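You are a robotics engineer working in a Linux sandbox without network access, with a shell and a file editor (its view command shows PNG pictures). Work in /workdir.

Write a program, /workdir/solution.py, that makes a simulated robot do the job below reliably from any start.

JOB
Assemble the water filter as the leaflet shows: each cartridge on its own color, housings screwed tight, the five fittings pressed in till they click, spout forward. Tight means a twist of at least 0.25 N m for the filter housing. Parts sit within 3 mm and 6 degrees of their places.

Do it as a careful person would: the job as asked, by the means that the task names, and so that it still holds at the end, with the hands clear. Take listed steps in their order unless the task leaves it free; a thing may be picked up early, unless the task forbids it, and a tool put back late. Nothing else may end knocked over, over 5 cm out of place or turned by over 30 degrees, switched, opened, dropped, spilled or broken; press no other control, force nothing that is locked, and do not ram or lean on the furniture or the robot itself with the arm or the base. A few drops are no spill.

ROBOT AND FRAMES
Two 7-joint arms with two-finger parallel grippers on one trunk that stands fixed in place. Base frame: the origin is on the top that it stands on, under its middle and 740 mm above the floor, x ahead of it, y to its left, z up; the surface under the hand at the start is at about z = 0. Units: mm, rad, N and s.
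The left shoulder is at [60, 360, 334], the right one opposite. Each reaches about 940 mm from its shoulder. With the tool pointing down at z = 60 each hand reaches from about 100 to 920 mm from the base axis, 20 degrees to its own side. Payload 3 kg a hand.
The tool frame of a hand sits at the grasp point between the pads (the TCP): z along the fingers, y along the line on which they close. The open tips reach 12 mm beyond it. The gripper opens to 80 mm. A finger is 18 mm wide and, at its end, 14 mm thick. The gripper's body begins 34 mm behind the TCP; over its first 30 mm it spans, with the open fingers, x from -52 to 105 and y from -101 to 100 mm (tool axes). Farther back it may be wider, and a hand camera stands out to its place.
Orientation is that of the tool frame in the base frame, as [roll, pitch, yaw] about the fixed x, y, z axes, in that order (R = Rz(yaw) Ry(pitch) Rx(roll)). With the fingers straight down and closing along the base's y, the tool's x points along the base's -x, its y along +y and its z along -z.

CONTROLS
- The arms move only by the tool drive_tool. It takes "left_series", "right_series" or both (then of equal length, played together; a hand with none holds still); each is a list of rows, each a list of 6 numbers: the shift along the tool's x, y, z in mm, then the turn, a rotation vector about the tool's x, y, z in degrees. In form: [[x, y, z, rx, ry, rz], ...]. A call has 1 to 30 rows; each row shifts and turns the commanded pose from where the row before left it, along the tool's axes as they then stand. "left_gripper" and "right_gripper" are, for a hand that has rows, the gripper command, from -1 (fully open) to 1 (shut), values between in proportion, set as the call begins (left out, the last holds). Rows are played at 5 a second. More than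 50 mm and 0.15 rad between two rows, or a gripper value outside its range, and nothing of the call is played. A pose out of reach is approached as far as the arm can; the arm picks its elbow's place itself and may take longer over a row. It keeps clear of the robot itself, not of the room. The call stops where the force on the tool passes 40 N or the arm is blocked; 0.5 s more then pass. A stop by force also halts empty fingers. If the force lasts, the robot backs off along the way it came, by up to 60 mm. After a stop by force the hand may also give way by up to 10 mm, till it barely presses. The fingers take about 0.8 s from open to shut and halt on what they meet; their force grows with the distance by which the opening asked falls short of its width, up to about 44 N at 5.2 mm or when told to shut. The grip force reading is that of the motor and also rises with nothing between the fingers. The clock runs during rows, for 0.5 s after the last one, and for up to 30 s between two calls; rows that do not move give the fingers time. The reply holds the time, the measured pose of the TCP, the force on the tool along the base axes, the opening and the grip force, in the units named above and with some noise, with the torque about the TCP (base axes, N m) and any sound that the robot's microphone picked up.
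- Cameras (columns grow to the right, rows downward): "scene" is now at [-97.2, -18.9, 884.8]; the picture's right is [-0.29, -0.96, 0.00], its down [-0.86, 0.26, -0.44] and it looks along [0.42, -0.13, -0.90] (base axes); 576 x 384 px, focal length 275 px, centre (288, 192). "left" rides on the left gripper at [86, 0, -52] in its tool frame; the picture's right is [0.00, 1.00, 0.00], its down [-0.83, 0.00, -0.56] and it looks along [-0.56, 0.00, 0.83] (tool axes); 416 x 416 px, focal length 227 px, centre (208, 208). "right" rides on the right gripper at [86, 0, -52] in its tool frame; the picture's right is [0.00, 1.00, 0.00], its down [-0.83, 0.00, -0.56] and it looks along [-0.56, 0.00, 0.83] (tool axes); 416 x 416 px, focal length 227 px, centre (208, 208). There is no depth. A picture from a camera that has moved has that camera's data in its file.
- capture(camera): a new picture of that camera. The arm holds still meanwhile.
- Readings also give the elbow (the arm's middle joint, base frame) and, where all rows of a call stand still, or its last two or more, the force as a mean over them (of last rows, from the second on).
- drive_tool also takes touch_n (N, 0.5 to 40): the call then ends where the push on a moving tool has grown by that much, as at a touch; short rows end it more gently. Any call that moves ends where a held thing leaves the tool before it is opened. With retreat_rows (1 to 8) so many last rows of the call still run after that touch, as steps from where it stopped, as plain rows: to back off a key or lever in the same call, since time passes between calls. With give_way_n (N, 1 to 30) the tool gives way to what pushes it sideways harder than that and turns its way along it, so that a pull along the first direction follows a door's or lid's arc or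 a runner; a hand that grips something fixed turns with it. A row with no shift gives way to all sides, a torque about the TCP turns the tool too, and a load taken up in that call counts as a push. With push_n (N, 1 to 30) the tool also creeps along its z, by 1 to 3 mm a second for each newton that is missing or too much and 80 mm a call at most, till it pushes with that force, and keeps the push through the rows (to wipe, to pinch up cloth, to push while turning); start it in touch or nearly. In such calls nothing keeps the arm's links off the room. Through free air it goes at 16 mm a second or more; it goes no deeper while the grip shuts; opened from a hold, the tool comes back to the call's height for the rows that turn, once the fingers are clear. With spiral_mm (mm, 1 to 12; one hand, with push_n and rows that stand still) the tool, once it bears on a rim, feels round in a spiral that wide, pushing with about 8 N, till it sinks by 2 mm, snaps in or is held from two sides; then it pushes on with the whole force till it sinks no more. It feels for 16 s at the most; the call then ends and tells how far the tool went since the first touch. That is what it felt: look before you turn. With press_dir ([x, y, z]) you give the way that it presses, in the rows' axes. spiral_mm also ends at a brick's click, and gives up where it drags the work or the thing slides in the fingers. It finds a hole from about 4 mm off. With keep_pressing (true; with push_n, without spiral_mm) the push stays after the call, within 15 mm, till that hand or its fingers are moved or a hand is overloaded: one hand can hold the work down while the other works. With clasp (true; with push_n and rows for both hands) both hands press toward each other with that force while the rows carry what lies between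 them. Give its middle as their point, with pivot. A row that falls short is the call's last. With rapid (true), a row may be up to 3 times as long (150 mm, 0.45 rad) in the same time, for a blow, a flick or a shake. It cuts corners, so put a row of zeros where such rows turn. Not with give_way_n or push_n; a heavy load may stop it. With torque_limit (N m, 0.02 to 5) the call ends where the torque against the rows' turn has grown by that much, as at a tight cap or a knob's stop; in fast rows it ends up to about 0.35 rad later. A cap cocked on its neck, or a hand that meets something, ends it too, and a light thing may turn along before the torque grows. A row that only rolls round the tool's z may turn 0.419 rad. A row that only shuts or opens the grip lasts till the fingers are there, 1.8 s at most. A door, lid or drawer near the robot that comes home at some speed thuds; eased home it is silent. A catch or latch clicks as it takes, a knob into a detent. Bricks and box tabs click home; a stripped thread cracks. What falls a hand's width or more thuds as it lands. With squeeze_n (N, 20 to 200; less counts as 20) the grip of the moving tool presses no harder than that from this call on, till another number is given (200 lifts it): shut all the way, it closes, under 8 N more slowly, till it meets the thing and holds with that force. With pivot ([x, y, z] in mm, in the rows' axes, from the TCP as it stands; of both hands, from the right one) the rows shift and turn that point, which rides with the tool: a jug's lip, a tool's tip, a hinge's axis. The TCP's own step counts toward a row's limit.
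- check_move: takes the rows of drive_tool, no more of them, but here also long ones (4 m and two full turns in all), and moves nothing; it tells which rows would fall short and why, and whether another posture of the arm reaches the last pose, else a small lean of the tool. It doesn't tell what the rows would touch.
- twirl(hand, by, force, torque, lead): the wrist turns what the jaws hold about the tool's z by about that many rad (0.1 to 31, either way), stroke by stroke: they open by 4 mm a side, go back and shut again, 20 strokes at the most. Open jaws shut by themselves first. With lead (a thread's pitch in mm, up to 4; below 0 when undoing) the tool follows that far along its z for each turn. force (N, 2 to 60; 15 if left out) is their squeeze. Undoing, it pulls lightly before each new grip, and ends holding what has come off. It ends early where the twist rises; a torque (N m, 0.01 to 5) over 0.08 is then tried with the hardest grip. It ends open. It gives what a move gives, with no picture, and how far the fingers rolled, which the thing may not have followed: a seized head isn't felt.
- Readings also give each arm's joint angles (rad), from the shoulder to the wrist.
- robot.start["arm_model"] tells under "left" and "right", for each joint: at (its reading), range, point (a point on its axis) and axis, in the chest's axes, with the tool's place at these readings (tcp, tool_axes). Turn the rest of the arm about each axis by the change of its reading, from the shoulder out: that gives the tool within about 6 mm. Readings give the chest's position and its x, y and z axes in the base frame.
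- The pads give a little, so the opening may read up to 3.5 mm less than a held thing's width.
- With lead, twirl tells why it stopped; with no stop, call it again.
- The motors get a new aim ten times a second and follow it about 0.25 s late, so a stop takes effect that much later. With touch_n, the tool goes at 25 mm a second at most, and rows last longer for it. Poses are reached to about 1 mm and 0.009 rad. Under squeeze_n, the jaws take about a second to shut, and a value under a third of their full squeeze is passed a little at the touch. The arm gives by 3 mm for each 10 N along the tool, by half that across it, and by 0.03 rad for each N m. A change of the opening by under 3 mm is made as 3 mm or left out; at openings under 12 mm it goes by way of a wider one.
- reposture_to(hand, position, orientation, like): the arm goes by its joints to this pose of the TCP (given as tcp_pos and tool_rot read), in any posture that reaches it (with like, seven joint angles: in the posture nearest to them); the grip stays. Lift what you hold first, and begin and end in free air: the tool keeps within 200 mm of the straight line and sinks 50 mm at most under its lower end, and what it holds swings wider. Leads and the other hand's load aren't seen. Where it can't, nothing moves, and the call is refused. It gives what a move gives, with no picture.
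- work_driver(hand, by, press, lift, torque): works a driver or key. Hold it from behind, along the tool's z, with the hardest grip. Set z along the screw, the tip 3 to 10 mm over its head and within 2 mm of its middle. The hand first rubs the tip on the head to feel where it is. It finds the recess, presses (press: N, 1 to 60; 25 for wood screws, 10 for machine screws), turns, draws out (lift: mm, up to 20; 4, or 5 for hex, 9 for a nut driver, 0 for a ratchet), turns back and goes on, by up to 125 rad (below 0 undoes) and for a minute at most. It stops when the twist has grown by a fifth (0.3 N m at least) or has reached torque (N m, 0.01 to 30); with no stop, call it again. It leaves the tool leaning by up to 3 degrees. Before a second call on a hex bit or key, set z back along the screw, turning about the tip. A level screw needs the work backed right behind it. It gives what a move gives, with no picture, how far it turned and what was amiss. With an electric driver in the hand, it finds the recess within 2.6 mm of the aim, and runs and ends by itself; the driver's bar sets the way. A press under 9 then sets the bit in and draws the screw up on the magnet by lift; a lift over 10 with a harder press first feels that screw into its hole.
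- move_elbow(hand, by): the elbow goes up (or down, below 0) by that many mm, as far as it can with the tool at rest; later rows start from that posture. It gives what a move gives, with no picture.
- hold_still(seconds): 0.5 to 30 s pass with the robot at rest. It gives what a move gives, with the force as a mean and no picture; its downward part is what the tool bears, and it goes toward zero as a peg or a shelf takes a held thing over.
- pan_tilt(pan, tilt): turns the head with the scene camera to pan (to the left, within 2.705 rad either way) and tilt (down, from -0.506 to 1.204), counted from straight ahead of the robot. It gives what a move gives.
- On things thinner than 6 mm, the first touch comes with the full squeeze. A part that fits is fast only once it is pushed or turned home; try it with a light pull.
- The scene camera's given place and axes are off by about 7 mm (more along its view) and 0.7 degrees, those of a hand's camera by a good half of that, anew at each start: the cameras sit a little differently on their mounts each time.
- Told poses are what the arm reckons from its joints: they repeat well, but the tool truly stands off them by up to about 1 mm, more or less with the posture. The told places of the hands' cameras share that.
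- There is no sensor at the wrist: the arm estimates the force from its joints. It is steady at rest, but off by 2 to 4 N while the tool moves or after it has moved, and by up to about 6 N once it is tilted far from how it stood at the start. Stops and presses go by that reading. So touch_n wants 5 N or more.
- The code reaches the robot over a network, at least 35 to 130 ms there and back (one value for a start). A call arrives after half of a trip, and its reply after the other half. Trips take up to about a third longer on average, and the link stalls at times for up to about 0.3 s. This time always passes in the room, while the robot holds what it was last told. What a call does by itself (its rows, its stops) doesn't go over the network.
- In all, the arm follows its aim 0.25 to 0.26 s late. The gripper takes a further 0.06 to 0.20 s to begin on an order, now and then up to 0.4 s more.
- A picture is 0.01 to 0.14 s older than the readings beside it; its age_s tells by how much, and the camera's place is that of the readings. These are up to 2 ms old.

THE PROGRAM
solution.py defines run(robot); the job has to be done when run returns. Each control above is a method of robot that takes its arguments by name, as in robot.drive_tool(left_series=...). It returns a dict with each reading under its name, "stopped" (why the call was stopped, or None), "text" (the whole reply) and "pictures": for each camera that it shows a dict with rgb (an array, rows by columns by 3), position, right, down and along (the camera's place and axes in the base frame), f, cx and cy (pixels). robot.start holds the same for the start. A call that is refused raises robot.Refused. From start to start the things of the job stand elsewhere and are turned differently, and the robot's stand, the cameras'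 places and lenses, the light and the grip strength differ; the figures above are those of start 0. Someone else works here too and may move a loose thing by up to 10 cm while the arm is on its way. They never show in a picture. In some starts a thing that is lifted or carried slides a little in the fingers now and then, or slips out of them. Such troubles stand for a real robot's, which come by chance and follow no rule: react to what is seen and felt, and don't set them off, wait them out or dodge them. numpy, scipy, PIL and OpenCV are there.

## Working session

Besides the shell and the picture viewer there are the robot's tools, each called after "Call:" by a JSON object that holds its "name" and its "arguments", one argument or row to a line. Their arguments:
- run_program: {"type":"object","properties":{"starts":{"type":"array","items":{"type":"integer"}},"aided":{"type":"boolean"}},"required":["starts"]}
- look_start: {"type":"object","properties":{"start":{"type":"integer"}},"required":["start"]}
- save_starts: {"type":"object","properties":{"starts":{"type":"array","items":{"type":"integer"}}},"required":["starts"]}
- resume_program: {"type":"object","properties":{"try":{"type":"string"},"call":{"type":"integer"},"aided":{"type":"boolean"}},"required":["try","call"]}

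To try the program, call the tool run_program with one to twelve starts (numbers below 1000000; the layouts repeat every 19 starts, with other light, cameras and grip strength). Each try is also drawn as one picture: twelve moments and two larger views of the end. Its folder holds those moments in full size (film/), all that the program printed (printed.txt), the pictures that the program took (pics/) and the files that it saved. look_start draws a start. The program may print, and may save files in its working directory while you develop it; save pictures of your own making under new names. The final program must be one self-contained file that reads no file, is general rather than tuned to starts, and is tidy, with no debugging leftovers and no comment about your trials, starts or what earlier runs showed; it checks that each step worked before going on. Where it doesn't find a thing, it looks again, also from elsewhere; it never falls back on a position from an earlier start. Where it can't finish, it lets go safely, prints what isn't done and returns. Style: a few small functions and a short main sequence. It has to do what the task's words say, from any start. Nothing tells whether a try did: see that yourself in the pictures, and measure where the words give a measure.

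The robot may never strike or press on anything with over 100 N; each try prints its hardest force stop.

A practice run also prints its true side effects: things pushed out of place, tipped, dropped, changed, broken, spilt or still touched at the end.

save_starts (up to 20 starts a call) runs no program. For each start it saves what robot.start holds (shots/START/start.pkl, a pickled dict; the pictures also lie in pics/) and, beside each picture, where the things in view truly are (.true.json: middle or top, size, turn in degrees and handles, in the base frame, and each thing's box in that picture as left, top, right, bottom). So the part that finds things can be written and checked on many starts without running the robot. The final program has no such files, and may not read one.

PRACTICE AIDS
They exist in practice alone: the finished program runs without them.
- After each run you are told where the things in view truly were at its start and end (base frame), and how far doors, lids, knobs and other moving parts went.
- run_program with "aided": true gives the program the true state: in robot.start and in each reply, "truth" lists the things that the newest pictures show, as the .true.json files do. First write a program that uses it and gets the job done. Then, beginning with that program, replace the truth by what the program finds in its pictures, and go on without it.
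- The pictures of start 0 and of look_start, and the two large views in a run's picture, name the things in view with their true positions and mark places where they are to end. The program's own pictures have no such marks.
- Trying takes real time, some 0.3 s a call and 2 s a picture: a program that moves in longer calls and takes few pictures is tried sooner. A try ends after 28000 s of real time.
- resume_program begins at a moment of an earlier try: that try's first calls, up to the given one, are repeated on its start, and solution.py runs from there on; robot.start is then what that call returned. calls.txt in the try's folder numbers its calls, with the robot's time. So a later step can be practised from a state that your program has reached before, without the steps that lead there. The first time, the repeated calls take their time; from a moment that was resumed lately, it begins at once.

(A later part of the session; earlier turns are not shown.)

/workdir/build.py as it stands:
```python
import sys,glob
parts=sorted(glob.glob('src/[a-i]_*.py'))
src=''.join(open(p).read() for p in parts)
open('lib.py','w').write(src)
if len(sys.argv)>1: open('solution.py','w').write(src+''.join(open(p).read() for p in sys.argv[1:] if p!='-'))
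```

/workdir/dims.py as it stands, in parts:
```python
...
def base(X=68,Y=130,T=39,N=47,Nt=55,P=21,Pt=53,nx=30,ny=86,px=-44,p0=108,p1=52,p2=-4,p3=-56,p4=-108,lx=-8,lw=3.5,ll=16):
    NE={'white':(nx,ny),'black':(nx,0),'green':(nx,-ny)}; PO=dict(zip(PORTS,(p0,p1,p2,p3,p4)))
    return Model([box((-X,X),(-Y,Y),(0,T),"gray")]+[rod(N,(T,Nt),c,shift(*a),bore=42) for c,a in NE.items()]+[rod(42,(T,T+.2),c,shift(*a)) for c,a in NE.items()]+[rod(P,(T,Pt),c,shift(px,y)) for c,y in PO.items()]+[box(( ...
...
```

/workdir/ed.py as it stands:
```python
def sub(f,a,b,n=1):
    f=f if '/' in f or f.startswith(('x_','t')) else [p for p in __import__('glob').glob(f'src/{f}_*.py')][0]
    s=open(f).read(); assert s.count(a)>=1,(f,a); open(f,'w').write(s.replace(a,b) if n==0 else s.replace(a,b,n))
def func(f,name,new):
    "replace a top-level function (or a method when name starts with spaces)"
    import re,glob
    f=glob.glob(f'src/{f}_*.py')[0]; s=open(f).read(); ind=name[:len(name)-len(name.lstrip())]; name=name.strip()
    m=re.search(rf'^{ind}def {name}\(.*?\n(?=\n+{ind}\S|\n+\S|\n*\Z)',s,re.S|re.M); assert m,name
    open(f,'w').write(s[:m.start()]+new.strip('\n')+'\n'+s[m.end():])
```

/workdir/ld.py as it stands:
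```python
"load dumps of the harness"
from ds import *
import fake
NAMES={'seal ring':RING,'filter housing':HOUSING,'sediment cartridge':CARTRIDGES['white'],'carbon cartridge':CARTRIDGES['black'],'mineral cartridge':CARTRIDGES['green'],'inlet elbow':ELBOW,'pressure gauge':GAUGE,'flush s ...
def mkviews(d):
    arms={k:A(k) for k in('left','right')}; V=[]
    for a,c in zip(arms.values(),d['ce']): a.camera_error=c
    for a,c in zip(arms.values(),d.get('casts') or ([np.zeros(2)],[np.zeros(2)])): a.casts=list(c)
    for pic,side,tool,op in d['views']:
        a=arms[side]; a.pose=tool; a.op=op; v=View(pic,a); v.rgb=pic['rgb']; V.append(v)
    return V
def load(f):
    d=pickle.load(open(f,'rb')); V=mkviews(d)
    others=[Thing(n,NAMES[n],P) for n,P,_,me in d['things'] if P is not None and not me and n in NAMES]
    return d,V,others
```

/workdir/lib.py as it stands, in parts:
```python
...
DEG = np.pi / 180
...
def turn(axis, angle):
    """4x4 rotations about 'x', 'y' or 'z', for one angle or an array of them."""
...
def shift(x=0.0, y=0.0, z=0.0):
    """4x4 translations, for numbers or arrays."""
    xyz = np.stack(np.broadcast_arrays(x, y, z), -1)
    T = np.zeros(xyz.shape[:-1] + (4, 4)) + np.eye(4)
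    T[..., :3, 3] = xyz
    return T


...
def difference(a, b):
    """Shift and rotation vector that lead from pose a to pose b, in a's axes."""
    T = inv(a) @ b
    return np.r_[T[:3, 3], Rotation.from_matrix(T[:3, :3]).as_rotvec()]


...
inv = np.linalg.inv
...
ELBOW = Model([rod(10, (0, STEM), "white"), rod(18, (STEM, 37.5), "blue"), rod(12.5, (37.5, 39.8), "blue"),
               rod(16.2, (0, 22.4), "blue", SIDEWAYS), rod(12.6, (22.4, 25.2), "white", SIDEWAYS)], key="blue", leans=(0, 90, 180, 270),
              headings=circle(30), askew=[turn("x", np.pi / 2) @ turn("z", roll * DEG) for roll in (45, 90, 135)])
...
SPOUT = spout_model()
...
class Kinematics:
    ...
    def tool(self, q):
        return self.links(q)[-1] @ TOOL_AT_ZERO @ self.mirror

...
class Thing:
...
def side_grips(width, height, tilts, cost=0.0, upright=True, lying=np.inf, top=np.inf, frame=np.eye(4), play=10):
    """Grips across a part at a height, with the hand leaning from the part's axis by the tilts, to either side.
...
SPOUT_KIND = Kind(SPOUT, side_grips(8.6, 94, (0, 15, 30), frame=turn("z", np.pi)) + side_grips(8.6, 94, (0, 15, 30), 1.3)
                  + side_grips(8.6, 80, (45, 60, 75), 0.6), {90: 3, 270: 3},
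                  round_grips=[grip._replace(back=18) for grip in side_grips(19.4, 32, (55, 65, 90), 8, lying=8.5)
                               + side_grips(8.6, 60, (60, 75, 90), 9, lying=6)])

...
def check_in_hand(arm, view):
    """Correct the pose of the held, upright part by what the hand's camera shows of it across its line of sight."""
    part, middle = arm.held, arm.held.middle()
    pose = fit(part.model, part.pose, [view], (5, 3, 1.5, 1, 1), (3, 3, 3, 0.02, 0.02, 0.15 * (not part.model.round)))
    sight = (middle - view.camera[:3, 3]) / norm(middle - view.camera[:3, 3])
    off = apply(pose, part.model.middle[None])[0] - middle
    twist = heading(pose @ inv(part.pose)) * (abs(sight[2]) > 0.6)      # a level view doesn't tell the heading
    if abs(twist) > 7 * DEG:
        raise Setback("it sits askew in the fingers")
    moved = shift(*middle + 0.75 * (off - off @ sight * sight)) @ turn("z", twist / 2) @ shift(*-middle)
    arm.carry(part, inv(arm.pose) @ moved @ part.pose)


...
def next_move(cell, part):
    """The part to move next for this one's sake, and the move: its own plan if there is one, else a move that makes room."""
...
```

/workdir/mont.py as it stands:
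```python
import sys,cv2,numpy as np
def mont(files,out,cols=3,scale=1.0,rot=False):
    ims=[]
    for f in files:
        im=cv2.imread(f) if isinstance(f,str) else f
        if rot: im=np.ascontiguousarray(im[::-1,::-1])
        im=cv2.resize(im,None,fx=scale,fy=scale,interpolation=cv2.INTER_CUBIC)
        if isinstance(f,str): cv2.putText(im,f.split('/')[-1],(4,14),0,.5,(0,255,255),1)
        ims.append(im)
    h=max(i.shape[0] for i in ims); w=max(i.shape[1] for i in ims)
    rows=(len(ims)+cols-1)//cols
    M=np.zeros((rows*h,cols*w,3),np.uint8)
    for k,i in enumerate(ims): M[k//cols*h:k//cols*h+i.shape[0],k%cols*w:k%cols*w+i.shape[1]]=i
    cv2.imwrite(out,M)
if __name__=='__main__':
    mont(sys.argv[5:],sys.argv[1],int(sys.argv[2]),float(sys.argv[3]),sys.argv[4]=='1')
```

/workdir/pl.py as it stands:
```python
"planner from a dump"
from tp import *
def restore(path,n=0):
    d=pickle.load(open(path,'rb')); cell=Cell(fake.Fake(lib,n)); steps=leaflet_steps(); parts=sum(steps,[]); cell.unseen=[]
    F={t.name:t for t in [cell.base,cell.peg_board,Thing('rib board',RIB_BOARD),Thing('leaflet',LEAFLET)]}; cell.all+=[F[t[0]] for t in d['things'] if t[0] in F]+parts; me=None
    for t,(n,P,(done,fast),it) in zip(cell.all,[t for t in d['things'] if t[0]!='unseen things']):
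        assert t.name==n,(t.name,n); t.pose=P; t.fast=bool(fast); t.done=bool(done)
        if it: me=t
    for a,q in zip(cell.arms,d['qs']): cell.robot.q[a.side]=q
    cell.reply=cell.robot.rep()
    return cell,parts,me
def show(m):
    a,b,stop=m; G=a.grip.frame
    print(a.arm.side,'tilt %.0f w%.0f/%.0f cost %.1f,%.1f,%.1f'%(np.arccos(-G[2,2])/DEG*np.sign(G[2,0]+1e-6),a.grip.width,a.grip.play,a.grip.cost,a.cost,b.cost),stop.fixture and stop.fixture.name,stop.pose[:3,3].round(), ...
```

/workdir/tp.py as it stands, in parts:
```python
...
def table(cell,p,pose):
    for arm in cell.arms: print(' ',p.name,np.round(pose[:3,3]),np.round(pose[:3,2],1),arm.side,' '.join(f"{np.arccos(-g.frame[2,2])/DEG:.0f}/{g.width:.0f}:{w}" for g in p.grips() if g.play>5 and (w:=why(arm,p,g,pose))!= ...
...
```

```bash
cd /workdir && export OMP_NUM_THREADS=1 && python3 - <<'EOF'
from ed import *
sub('h','''    moved = shift(*middle + 0.75 * (off - off @ sight * sight)) @ turn("z", twist / 2) @ shift(*-middle)
''','''    moved = shift(*middle + 0.75 * (off - off @ sight * sight)) @ turn("z", 0.75 * twist) @ shift(*-middle)
''')
EOF
python3 build.py; grep -n "#12[01]" runs/026_start53/out.txt | head -20; ls runs/026_start53/v12[01]*; cat > t.py <<'EOF'
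from pl import *
cell,parts,me=restore('runs/026_start53/p1203.pkl',15)
sp=parts[-1]; sp.pose=pickle.load(open('runs/026_start53/b1211.pkl','rb'))['result']
np.set_printoptions(precision=1,suppress=True,linewidth=200)
print(inv(cell.peg_board.pose)@sp.pose); print(inv(cell.base.pose)@sp.pose); print(inv(cell.base.pose)@me.pose)
table(cell,sp,sp.pose); table(cell,me,me.pose)
EOF
python3 t.py
```

```text
281: #1203 see tap knob 0.31 at [ 296. -257.   16.] lean 0 err [-2.7  2.9 -2.4] tilt 105 
282: #1211 see filter spout 0.40 at [ 315. -285.   18.] lean 98 hd 26 err [-0.3 -0.5 -0.2] tilt 98 yaw 180 
runs/026_start53/v1203.jpg
runs/026_start53/v1205.jpg
runs/026_start53/v1209.jpg
runs/026_start53/v1211.jpg
runs/026_start53/v1215.jpg
runs/026_start53/v1217.jpg
runs/026_start53/v1219.jpg
[[ 0.9  0.  -0.4  7.4]
 [ 0.4 -0.1  0.9 76.3]
 [-0.  -1.  -0.1 24.8]
 [ 0.   0.   0.   1. ]]
[[   0.9    0.    -0.5   60. ]
 [   0.4   -0.1    0.9 -228.6]
 [  -0.    -1.    -0.1   24.8]
 [   0.     0.     0.     1. ]]
[[   0.9   -0.4   -0.    -7.1]
 [   0.4    0.9   -0.  -157.5]
 [   0.     0.     1.     0. ]
 [   0.     0.     0.     1. ]]
  filter spout [ 363. -329.   25.] [-0.4  0.9 -0.1] left 90/19:board-7 65/19:board-7 55/19:housing-13 65/19:base-30 90/19:housing-11 90/9:housing-5 75/9:housing-15 60/9:housing-35 75/9:housing-15 90/9:housing-9
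  filter spout [ 363. -329.   25.] [-0.4  0.9 -0.1] right 90/19:board-7 65/19:board-7 55/19:housing-13 65/19:base-30 90/19:housing-11 90/9:housing-5 75/9:housing-15 60/9:housing-35 75/9:housing-15 90/9:housing-9
  tap knob [ 296. -257.    0.] [-0. -0.  1.] left 32/29:spout-2 20/29:spout-1 10/29:spout-2 0/29:spout-3 10/29:housing-3 20/29:spout-2 32/29:spout-1 45/29:board-6
  tap knob [ 296. -257.    0.] [-0. -0.  1.] right 32/29:spout-2 20/29:spout-1 10/29:spout-2 0/29:spout-3 10/29:housing-3 20/29:spout-2 32/29:spout-1 45/29:board-6
```

```bash
cd /workdir && python3 mont.py v/m.jpg 3 0.7 0 runs/026_start53/v1205.jpg runs/026_start53/v1209.jpg runs/026_start53/v1211.jpg; sed -n 262,300p runs/026_start53/out.txt | cut -c1-200
```

```text
 #1084 survey filter spout 0.40 [ 315. -284.   20.] lean 90 
 #1100 see tap knob 0.30 at [ 295. -258.   18.] lean 100 err [-3.8  2.4 -0.2] tilt 105 
tap knob: no way of gripping it was found
 #1117 survey filter base 0.37 [ 305. -100.   32.] lean 0 
 #1117 survey peg board 0.42 [ 355. -404.   13.] lean 0 
 #1117 survey tap knob 0.37 [ 289. -263.   16.] lean 180 
 #1117 survey filter spout 0.42 [ 315. -285.   20.] lean 90 
 #1134 see tap knob 0.32 at [ 298. -258.   15.] lean 90 err [-0.6  2.  -3.4] tilt 105 
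tap knob: no way of gripping it was found
 #1151 survey filter base 0.39 [ 306. -100.   32.] lean 0 
 #1151 survey peg board 0.43 [ 355. -405.   13.] lean 0 
 #1151 survey tap knob 0.41 [ 293. -258.   16.] lean 0 
 #1151 survey filter spout 0.39 [ 316. -285.   20.] lean 90 
 #1169 see tap knob 0.29 at [ 305. -245.   15.] lean 90 err [ 6.5 14.5 -3.4] tilt 105 
tap knob: no way of gripping it was found
 #1186 survey filter base 0.36 [ 305. -100.   32.] lean 0 
 #1186 survey peg board 0.42 [ 355. -405.   13.] lean 0 
 #1186 survey tap knob 0.40 [ 291. -259.   16.] lean 0 
 #1186 survey filter spout 0.40 [ 315. -285.   20.] lean 90 
 #1203 see tap knob 0.31 at [ 296. -257.   16.] lean 0 err [-2.7  2.9 -2.4] tilt 105 
 #1211 see filter spout 0.40 at [ 315. -285.   18.] lean 98 hd 26 err [-0.3 -0.5 -0.2] tilt 98 yaw 180 
  slow plan 37
tap knob: no way of gripping it was found
 #1228 survey filter base 0.37 [ 305. -100.   32.] lean 0 
 #1228 survey peg board 0.41 [ 355. -405.   13.] lean 0 
 #1228 survey tap knob 0.41 [ 415. -756.   16.] lean 0 
 #1228 survey filter spout 0.45 [ 315. -284.   20.] lean 90 
  #1228 SETBACK a step of the leaflet could not be finished
Stopped: a step of the leaflet could not be finished
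Not done: tap knob, filter spout
END t2447 real 3518 cpu 519
```

View /workdir/v/m.jpg

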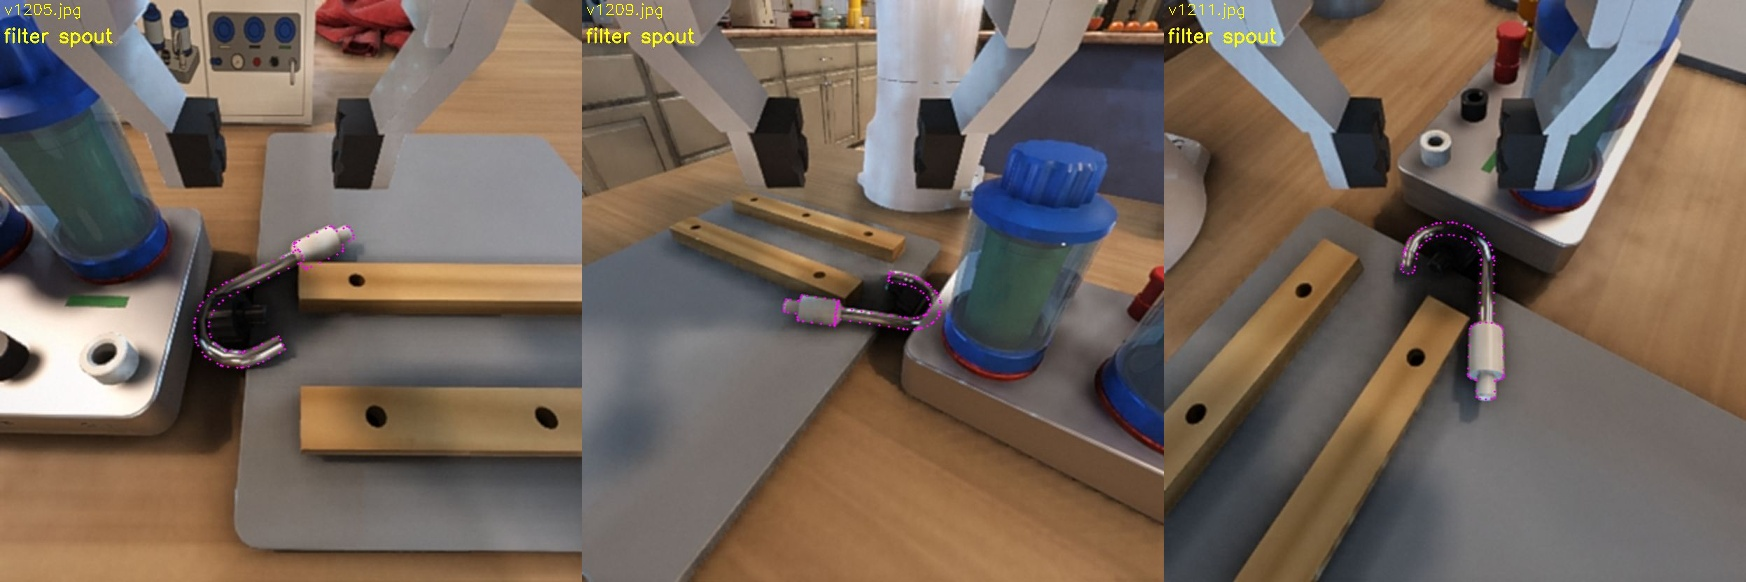

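```bash
cd /workdir && export OMP_NUM_THREADS=1 && python3 - <<'EOF'
from ed import *
sub('f','''                               + side_grips(8.6, 60, (60, 75, 90), 9, lying=6)])''','''                               + side_grips(8.6, 60, (60, 75, 90), 9, lying=6) + side_grips(19.4, 12, (90, 105), 11, False, 8.5)])''')
EOF
python3 build.py; cat >> t.py <<'EOF'
import time; t=time.time()
lib.locate=lambda c,p:None
p,m=next_move(cell,me); print(p.name); show(m); print(time.time()-t)
EOF
python3 t.py
```

```text
[[ 0.9  0.  -0.4  7.4]
 [ 0.4 -0.1  0.9 76.3]
 [-0.  -1.  -0.1 24.8]
 [ 0.   0.   0.   1. ]]
[[   0.9    0.    -0.5   60. ]
 [   0.4   -0.1    0.9 -228.6]
 [  -0.    -1.    -0.1   24.8]
 [   0.     0.     0.     1. ]]
[[   0.9   -0.4   -0.    -7.1]
 [   0.4    0.9   -0.  -157.5]
 [   0.     0.     1.     0. ]
 [   0.     0.     0.     1. ]]
  filter spout [ 363. -329.   25.] [-0.4  0.9 -0.1] left 90/19:board-7 65/19:board-7 55/19:housing-13 65/19:base-30 90/19:housing-11 90/9:housing-5 75/9:housing-15 60/9:housing-35 75/9:housing-15 90/9:housing-9 105/19:board-6 90/19:board-6 90/19:board-6 105/19:board-6
  filter spout [ 363. -329.   25.] [-0.4  0.9 -0.1] right 90/19:board-7 65/19:board-7 55/19:housing-13 65/19:base-30 90/19:housing-11 90/9:housing-5 75/9:housing-15 60/9:housing-35 75/9:housing-15 90/9:housing-9 105/19:board-6 90/19:board-6 90/19:board-6 105/19:board-6
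  tap knob [ 296. -257.    0.] [-0. -0.  1.] left 32/29:spout-2 20/29:spout-1 10/29:spout-2 0/29:spout-3 10/29:housing-3 20/29:spout-2 32/29:spout-1 45/29:board-6
  tap knob [ 296. -257.    0.] [-0. -0.  1.] right 32/29:spout-2 20/29:spout-1 10/29:spout-2 0/29:spout-3 10/29:housing-3 20/29:spout-2 32/29:spout-1 45/29:board-6Traceback (most recent call last):
  File "/workdir/t.py", line 9, in <module>
    p,m=next_move(cell,me); print(p.name); show(m); print(time.time()-t)
        ~~~~~~~~~^^^^^^^^^
  File "/workdir/lib.py", line 1639, in next_move
    return part, plan_aside(cell, part, np.r_[part.middle(), 40][None])
                 ~~~~~~~~~~^^^^^^^^^^^^^^^^^^^^^^^^^^^^^^^^^^^^^^^^^^^^
  File "/workdir/lib.py", line 1231, in plan_aside
    return first_move(cell, part, [Stop(part.pose, 0, None)] * 2 + stops, grips, (gaps > 4) * (0.1 + 4 * ramp(gaps, 40, 12) + 3 * ramp(gaps, 12, 4)))
  File "/workdir/lib.py", line 1215, in first_move
    raise Setback("no way of gripping it was found")
lib.Setback: no way of gripping it was found
```

```bash
cd /workdir && export OMP_NUM_THREADS=1 && python3 - <<'EOF'
from ed import *
sub('f',''' + side_grips(19.4, 12, (90, 105), 11, False, 8.5)])''',''' + side_grips(9.6, 1, (90, 110), 12, False, 8.5)])''')
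sub('f','''                  + side_grips(8.6, 80, (45, 60, 75), 0.6), {90: 3, 270: 3},''','''                  + side_grips(8.6, 80, (45, 60, 75), 0.6)
                  + [grip for bend in SPOUT.hull[4::3] for grip in side_grips(8.6, 0, [90], 12, False, 6, frame=bend.frame @ turn("z", np.pi / 2))],
                  {90: 3, 270: 3},''')
EOF
python3 build.py; python3 t.py | tail -8; python3 - <<'EOF'
from lib import *
for p in SPOUT.hull[4::3]: print(p.frame[:3,3])
EOF
```

```text
 [   0.     0.     0.     1. ]]
  filter spout [ 363. -329.   25.] [-0.4  0.9 -0.1] left 90/9:housing-35 90/9:housing-18 90/9:knob-8 90/19:board-7 65/19:board-7 55/19:housing-13 65/19:base-30 90/19:housing-11 90/9:housing-5 75/9:housing-15 60/9:housing-35 75/9:housing-15 90/9:housing-9 110/10:own0 90/10:OK2.4 90/10:OK2.3 110/10:own0
  filter spout [ 363. -329.   25.] [-0.4  0.9 -0.1] right 90/9:housing-35 90/9:housing-18 90/9:knob-8 90/19:board-7 65/19:board-7 55/19:housing-13 65/19:base-30 90/19:housing-11 90/9:housing-5 75/9:housing-15 60/9:housing-35 75/9:housing-15 90/9:housing-9 110/10:own0 90/10:OK3.1 90/10:OK3.0 110/10:own0
  tap knob [ 296. -257.    0.] [-0. -0.  1.] left 32/29:spout-2 20/29:spout-1 10/29:spout-2 0/29:spout-3 10/29:housing-3 20/29:spout-2 32/29:spout-1 45/29:board-6
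  tap knob [ 296. -257.    0.] [-0. -0.  1.] right 32/29:spout-2 20/29:spout-1 10/29:spout-2 0/29:spout-3 10/29:housing-3 20/29:spout-2 32/29:spout-1 45/29:board-6
filter spout
left tilt 90 w10/10 cost 12.8,2.3,0.0 None [461. 224.  20.] lean 90 hd 90
8.315915822982788
[-0.49958271  0.         95.57234837]
[-20.92765163   0.         116.00041729]
[-47.61820992   0.         104.94482606]
```

```bash
cd /workdir && export OMP_NUM_THREADS=1 && python3 - <<'EOF'
from ed import *
sub('f','''side_grips(9.6, 1, (90, 110), 12, False, 8.5)''','''side_grips(9.6, 0, [90], 12, False, 8.5)''')
sub('f','''SPOUT.hull[4::3]''','''SPOUT.hull[5::3]''')
EOF
python3 build.py x_debug.py; python3 t.py | tail -3
cat > t2.py <<'EOF'
"check_in_hand and look_over on dumps"
from th import *
import lib,types
C=pickle.load(open('v/hand.pkl','rb'))
for p,cur,off,ok,P,t,d in [c for c in C if c[1][0]=='inlet elbow'][-12:]:
    v=mkviews(d)[0]; part=Thing('e',ELBOW,P); out=[]
    arm=types.SimpleNamespace(held=part,pose=v.tool,carry=lambda part,T:out.append(v.tool@T))
    try: check_in_hand(arm,v); print(p,cur[2],difference(P,out[0])/(1,1,1,DEG,DEG,DEG))
    except Setback as e: print(p,e)
EOF
python3 t2.py; df -h /workdir | tail -1; du -sh runs
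```

```text
filter spout
left tilt 90 w10/10 cost 12.8,2.1,0.0 None [461. 224.  20.] lean 90 hd 90
8.48409104347229
runs/026_start47/r0684.pkl -10 [-1.3 -0.2  0.3  0.   0.  -0. ]
runs/026_start49/r0465.pkl 60 [-2.4 -0.9 -0.1 -0.  -0.   1.3]
runs/026_start49/r0502.pkl 20 [ 0.4 -0.8  0.7  0.   0.  -1.3]
runs/026_start49/r0539.pkl 32 [-2.1 -0.8 -0.4 -0.  -0.  -0. ]
runs/026_start53/r0770.pkl 60 [ 0.7 -2.7 -0.1  0.   0.   0.9]
runs/026_start53/r0816.pkl -10 [ 0.6 -0.8  1.8 -0.   0.  -0. ]
runs/026_start54/r0716.pkl 60 [-0.9 -3.7 -0.4  0.  -0.   2.2]
runs/026_start54/r0756.pkl -10 [-0.1  0.5 -1.   0.   0.  -0. ]
runs/026_start55/r0539.pkl 60 [ 0.3 -0.1 -0.   0.   0.   0.9]
runs/026_start55/r0579.pkl -10 [-0. -0.  0. -0. -0. -0.]
runs/026_start56/r0559.pkl 60 [-1.   2.3  0.2 -0.  -0.   0.8]
runs/026_start56/r0602.pkl 32 [-1.3  0.8  0.3 -0.  -0.  -0.9]
/dev/vda        252G  8.4G   73G  11% /
6.3G	runs
```

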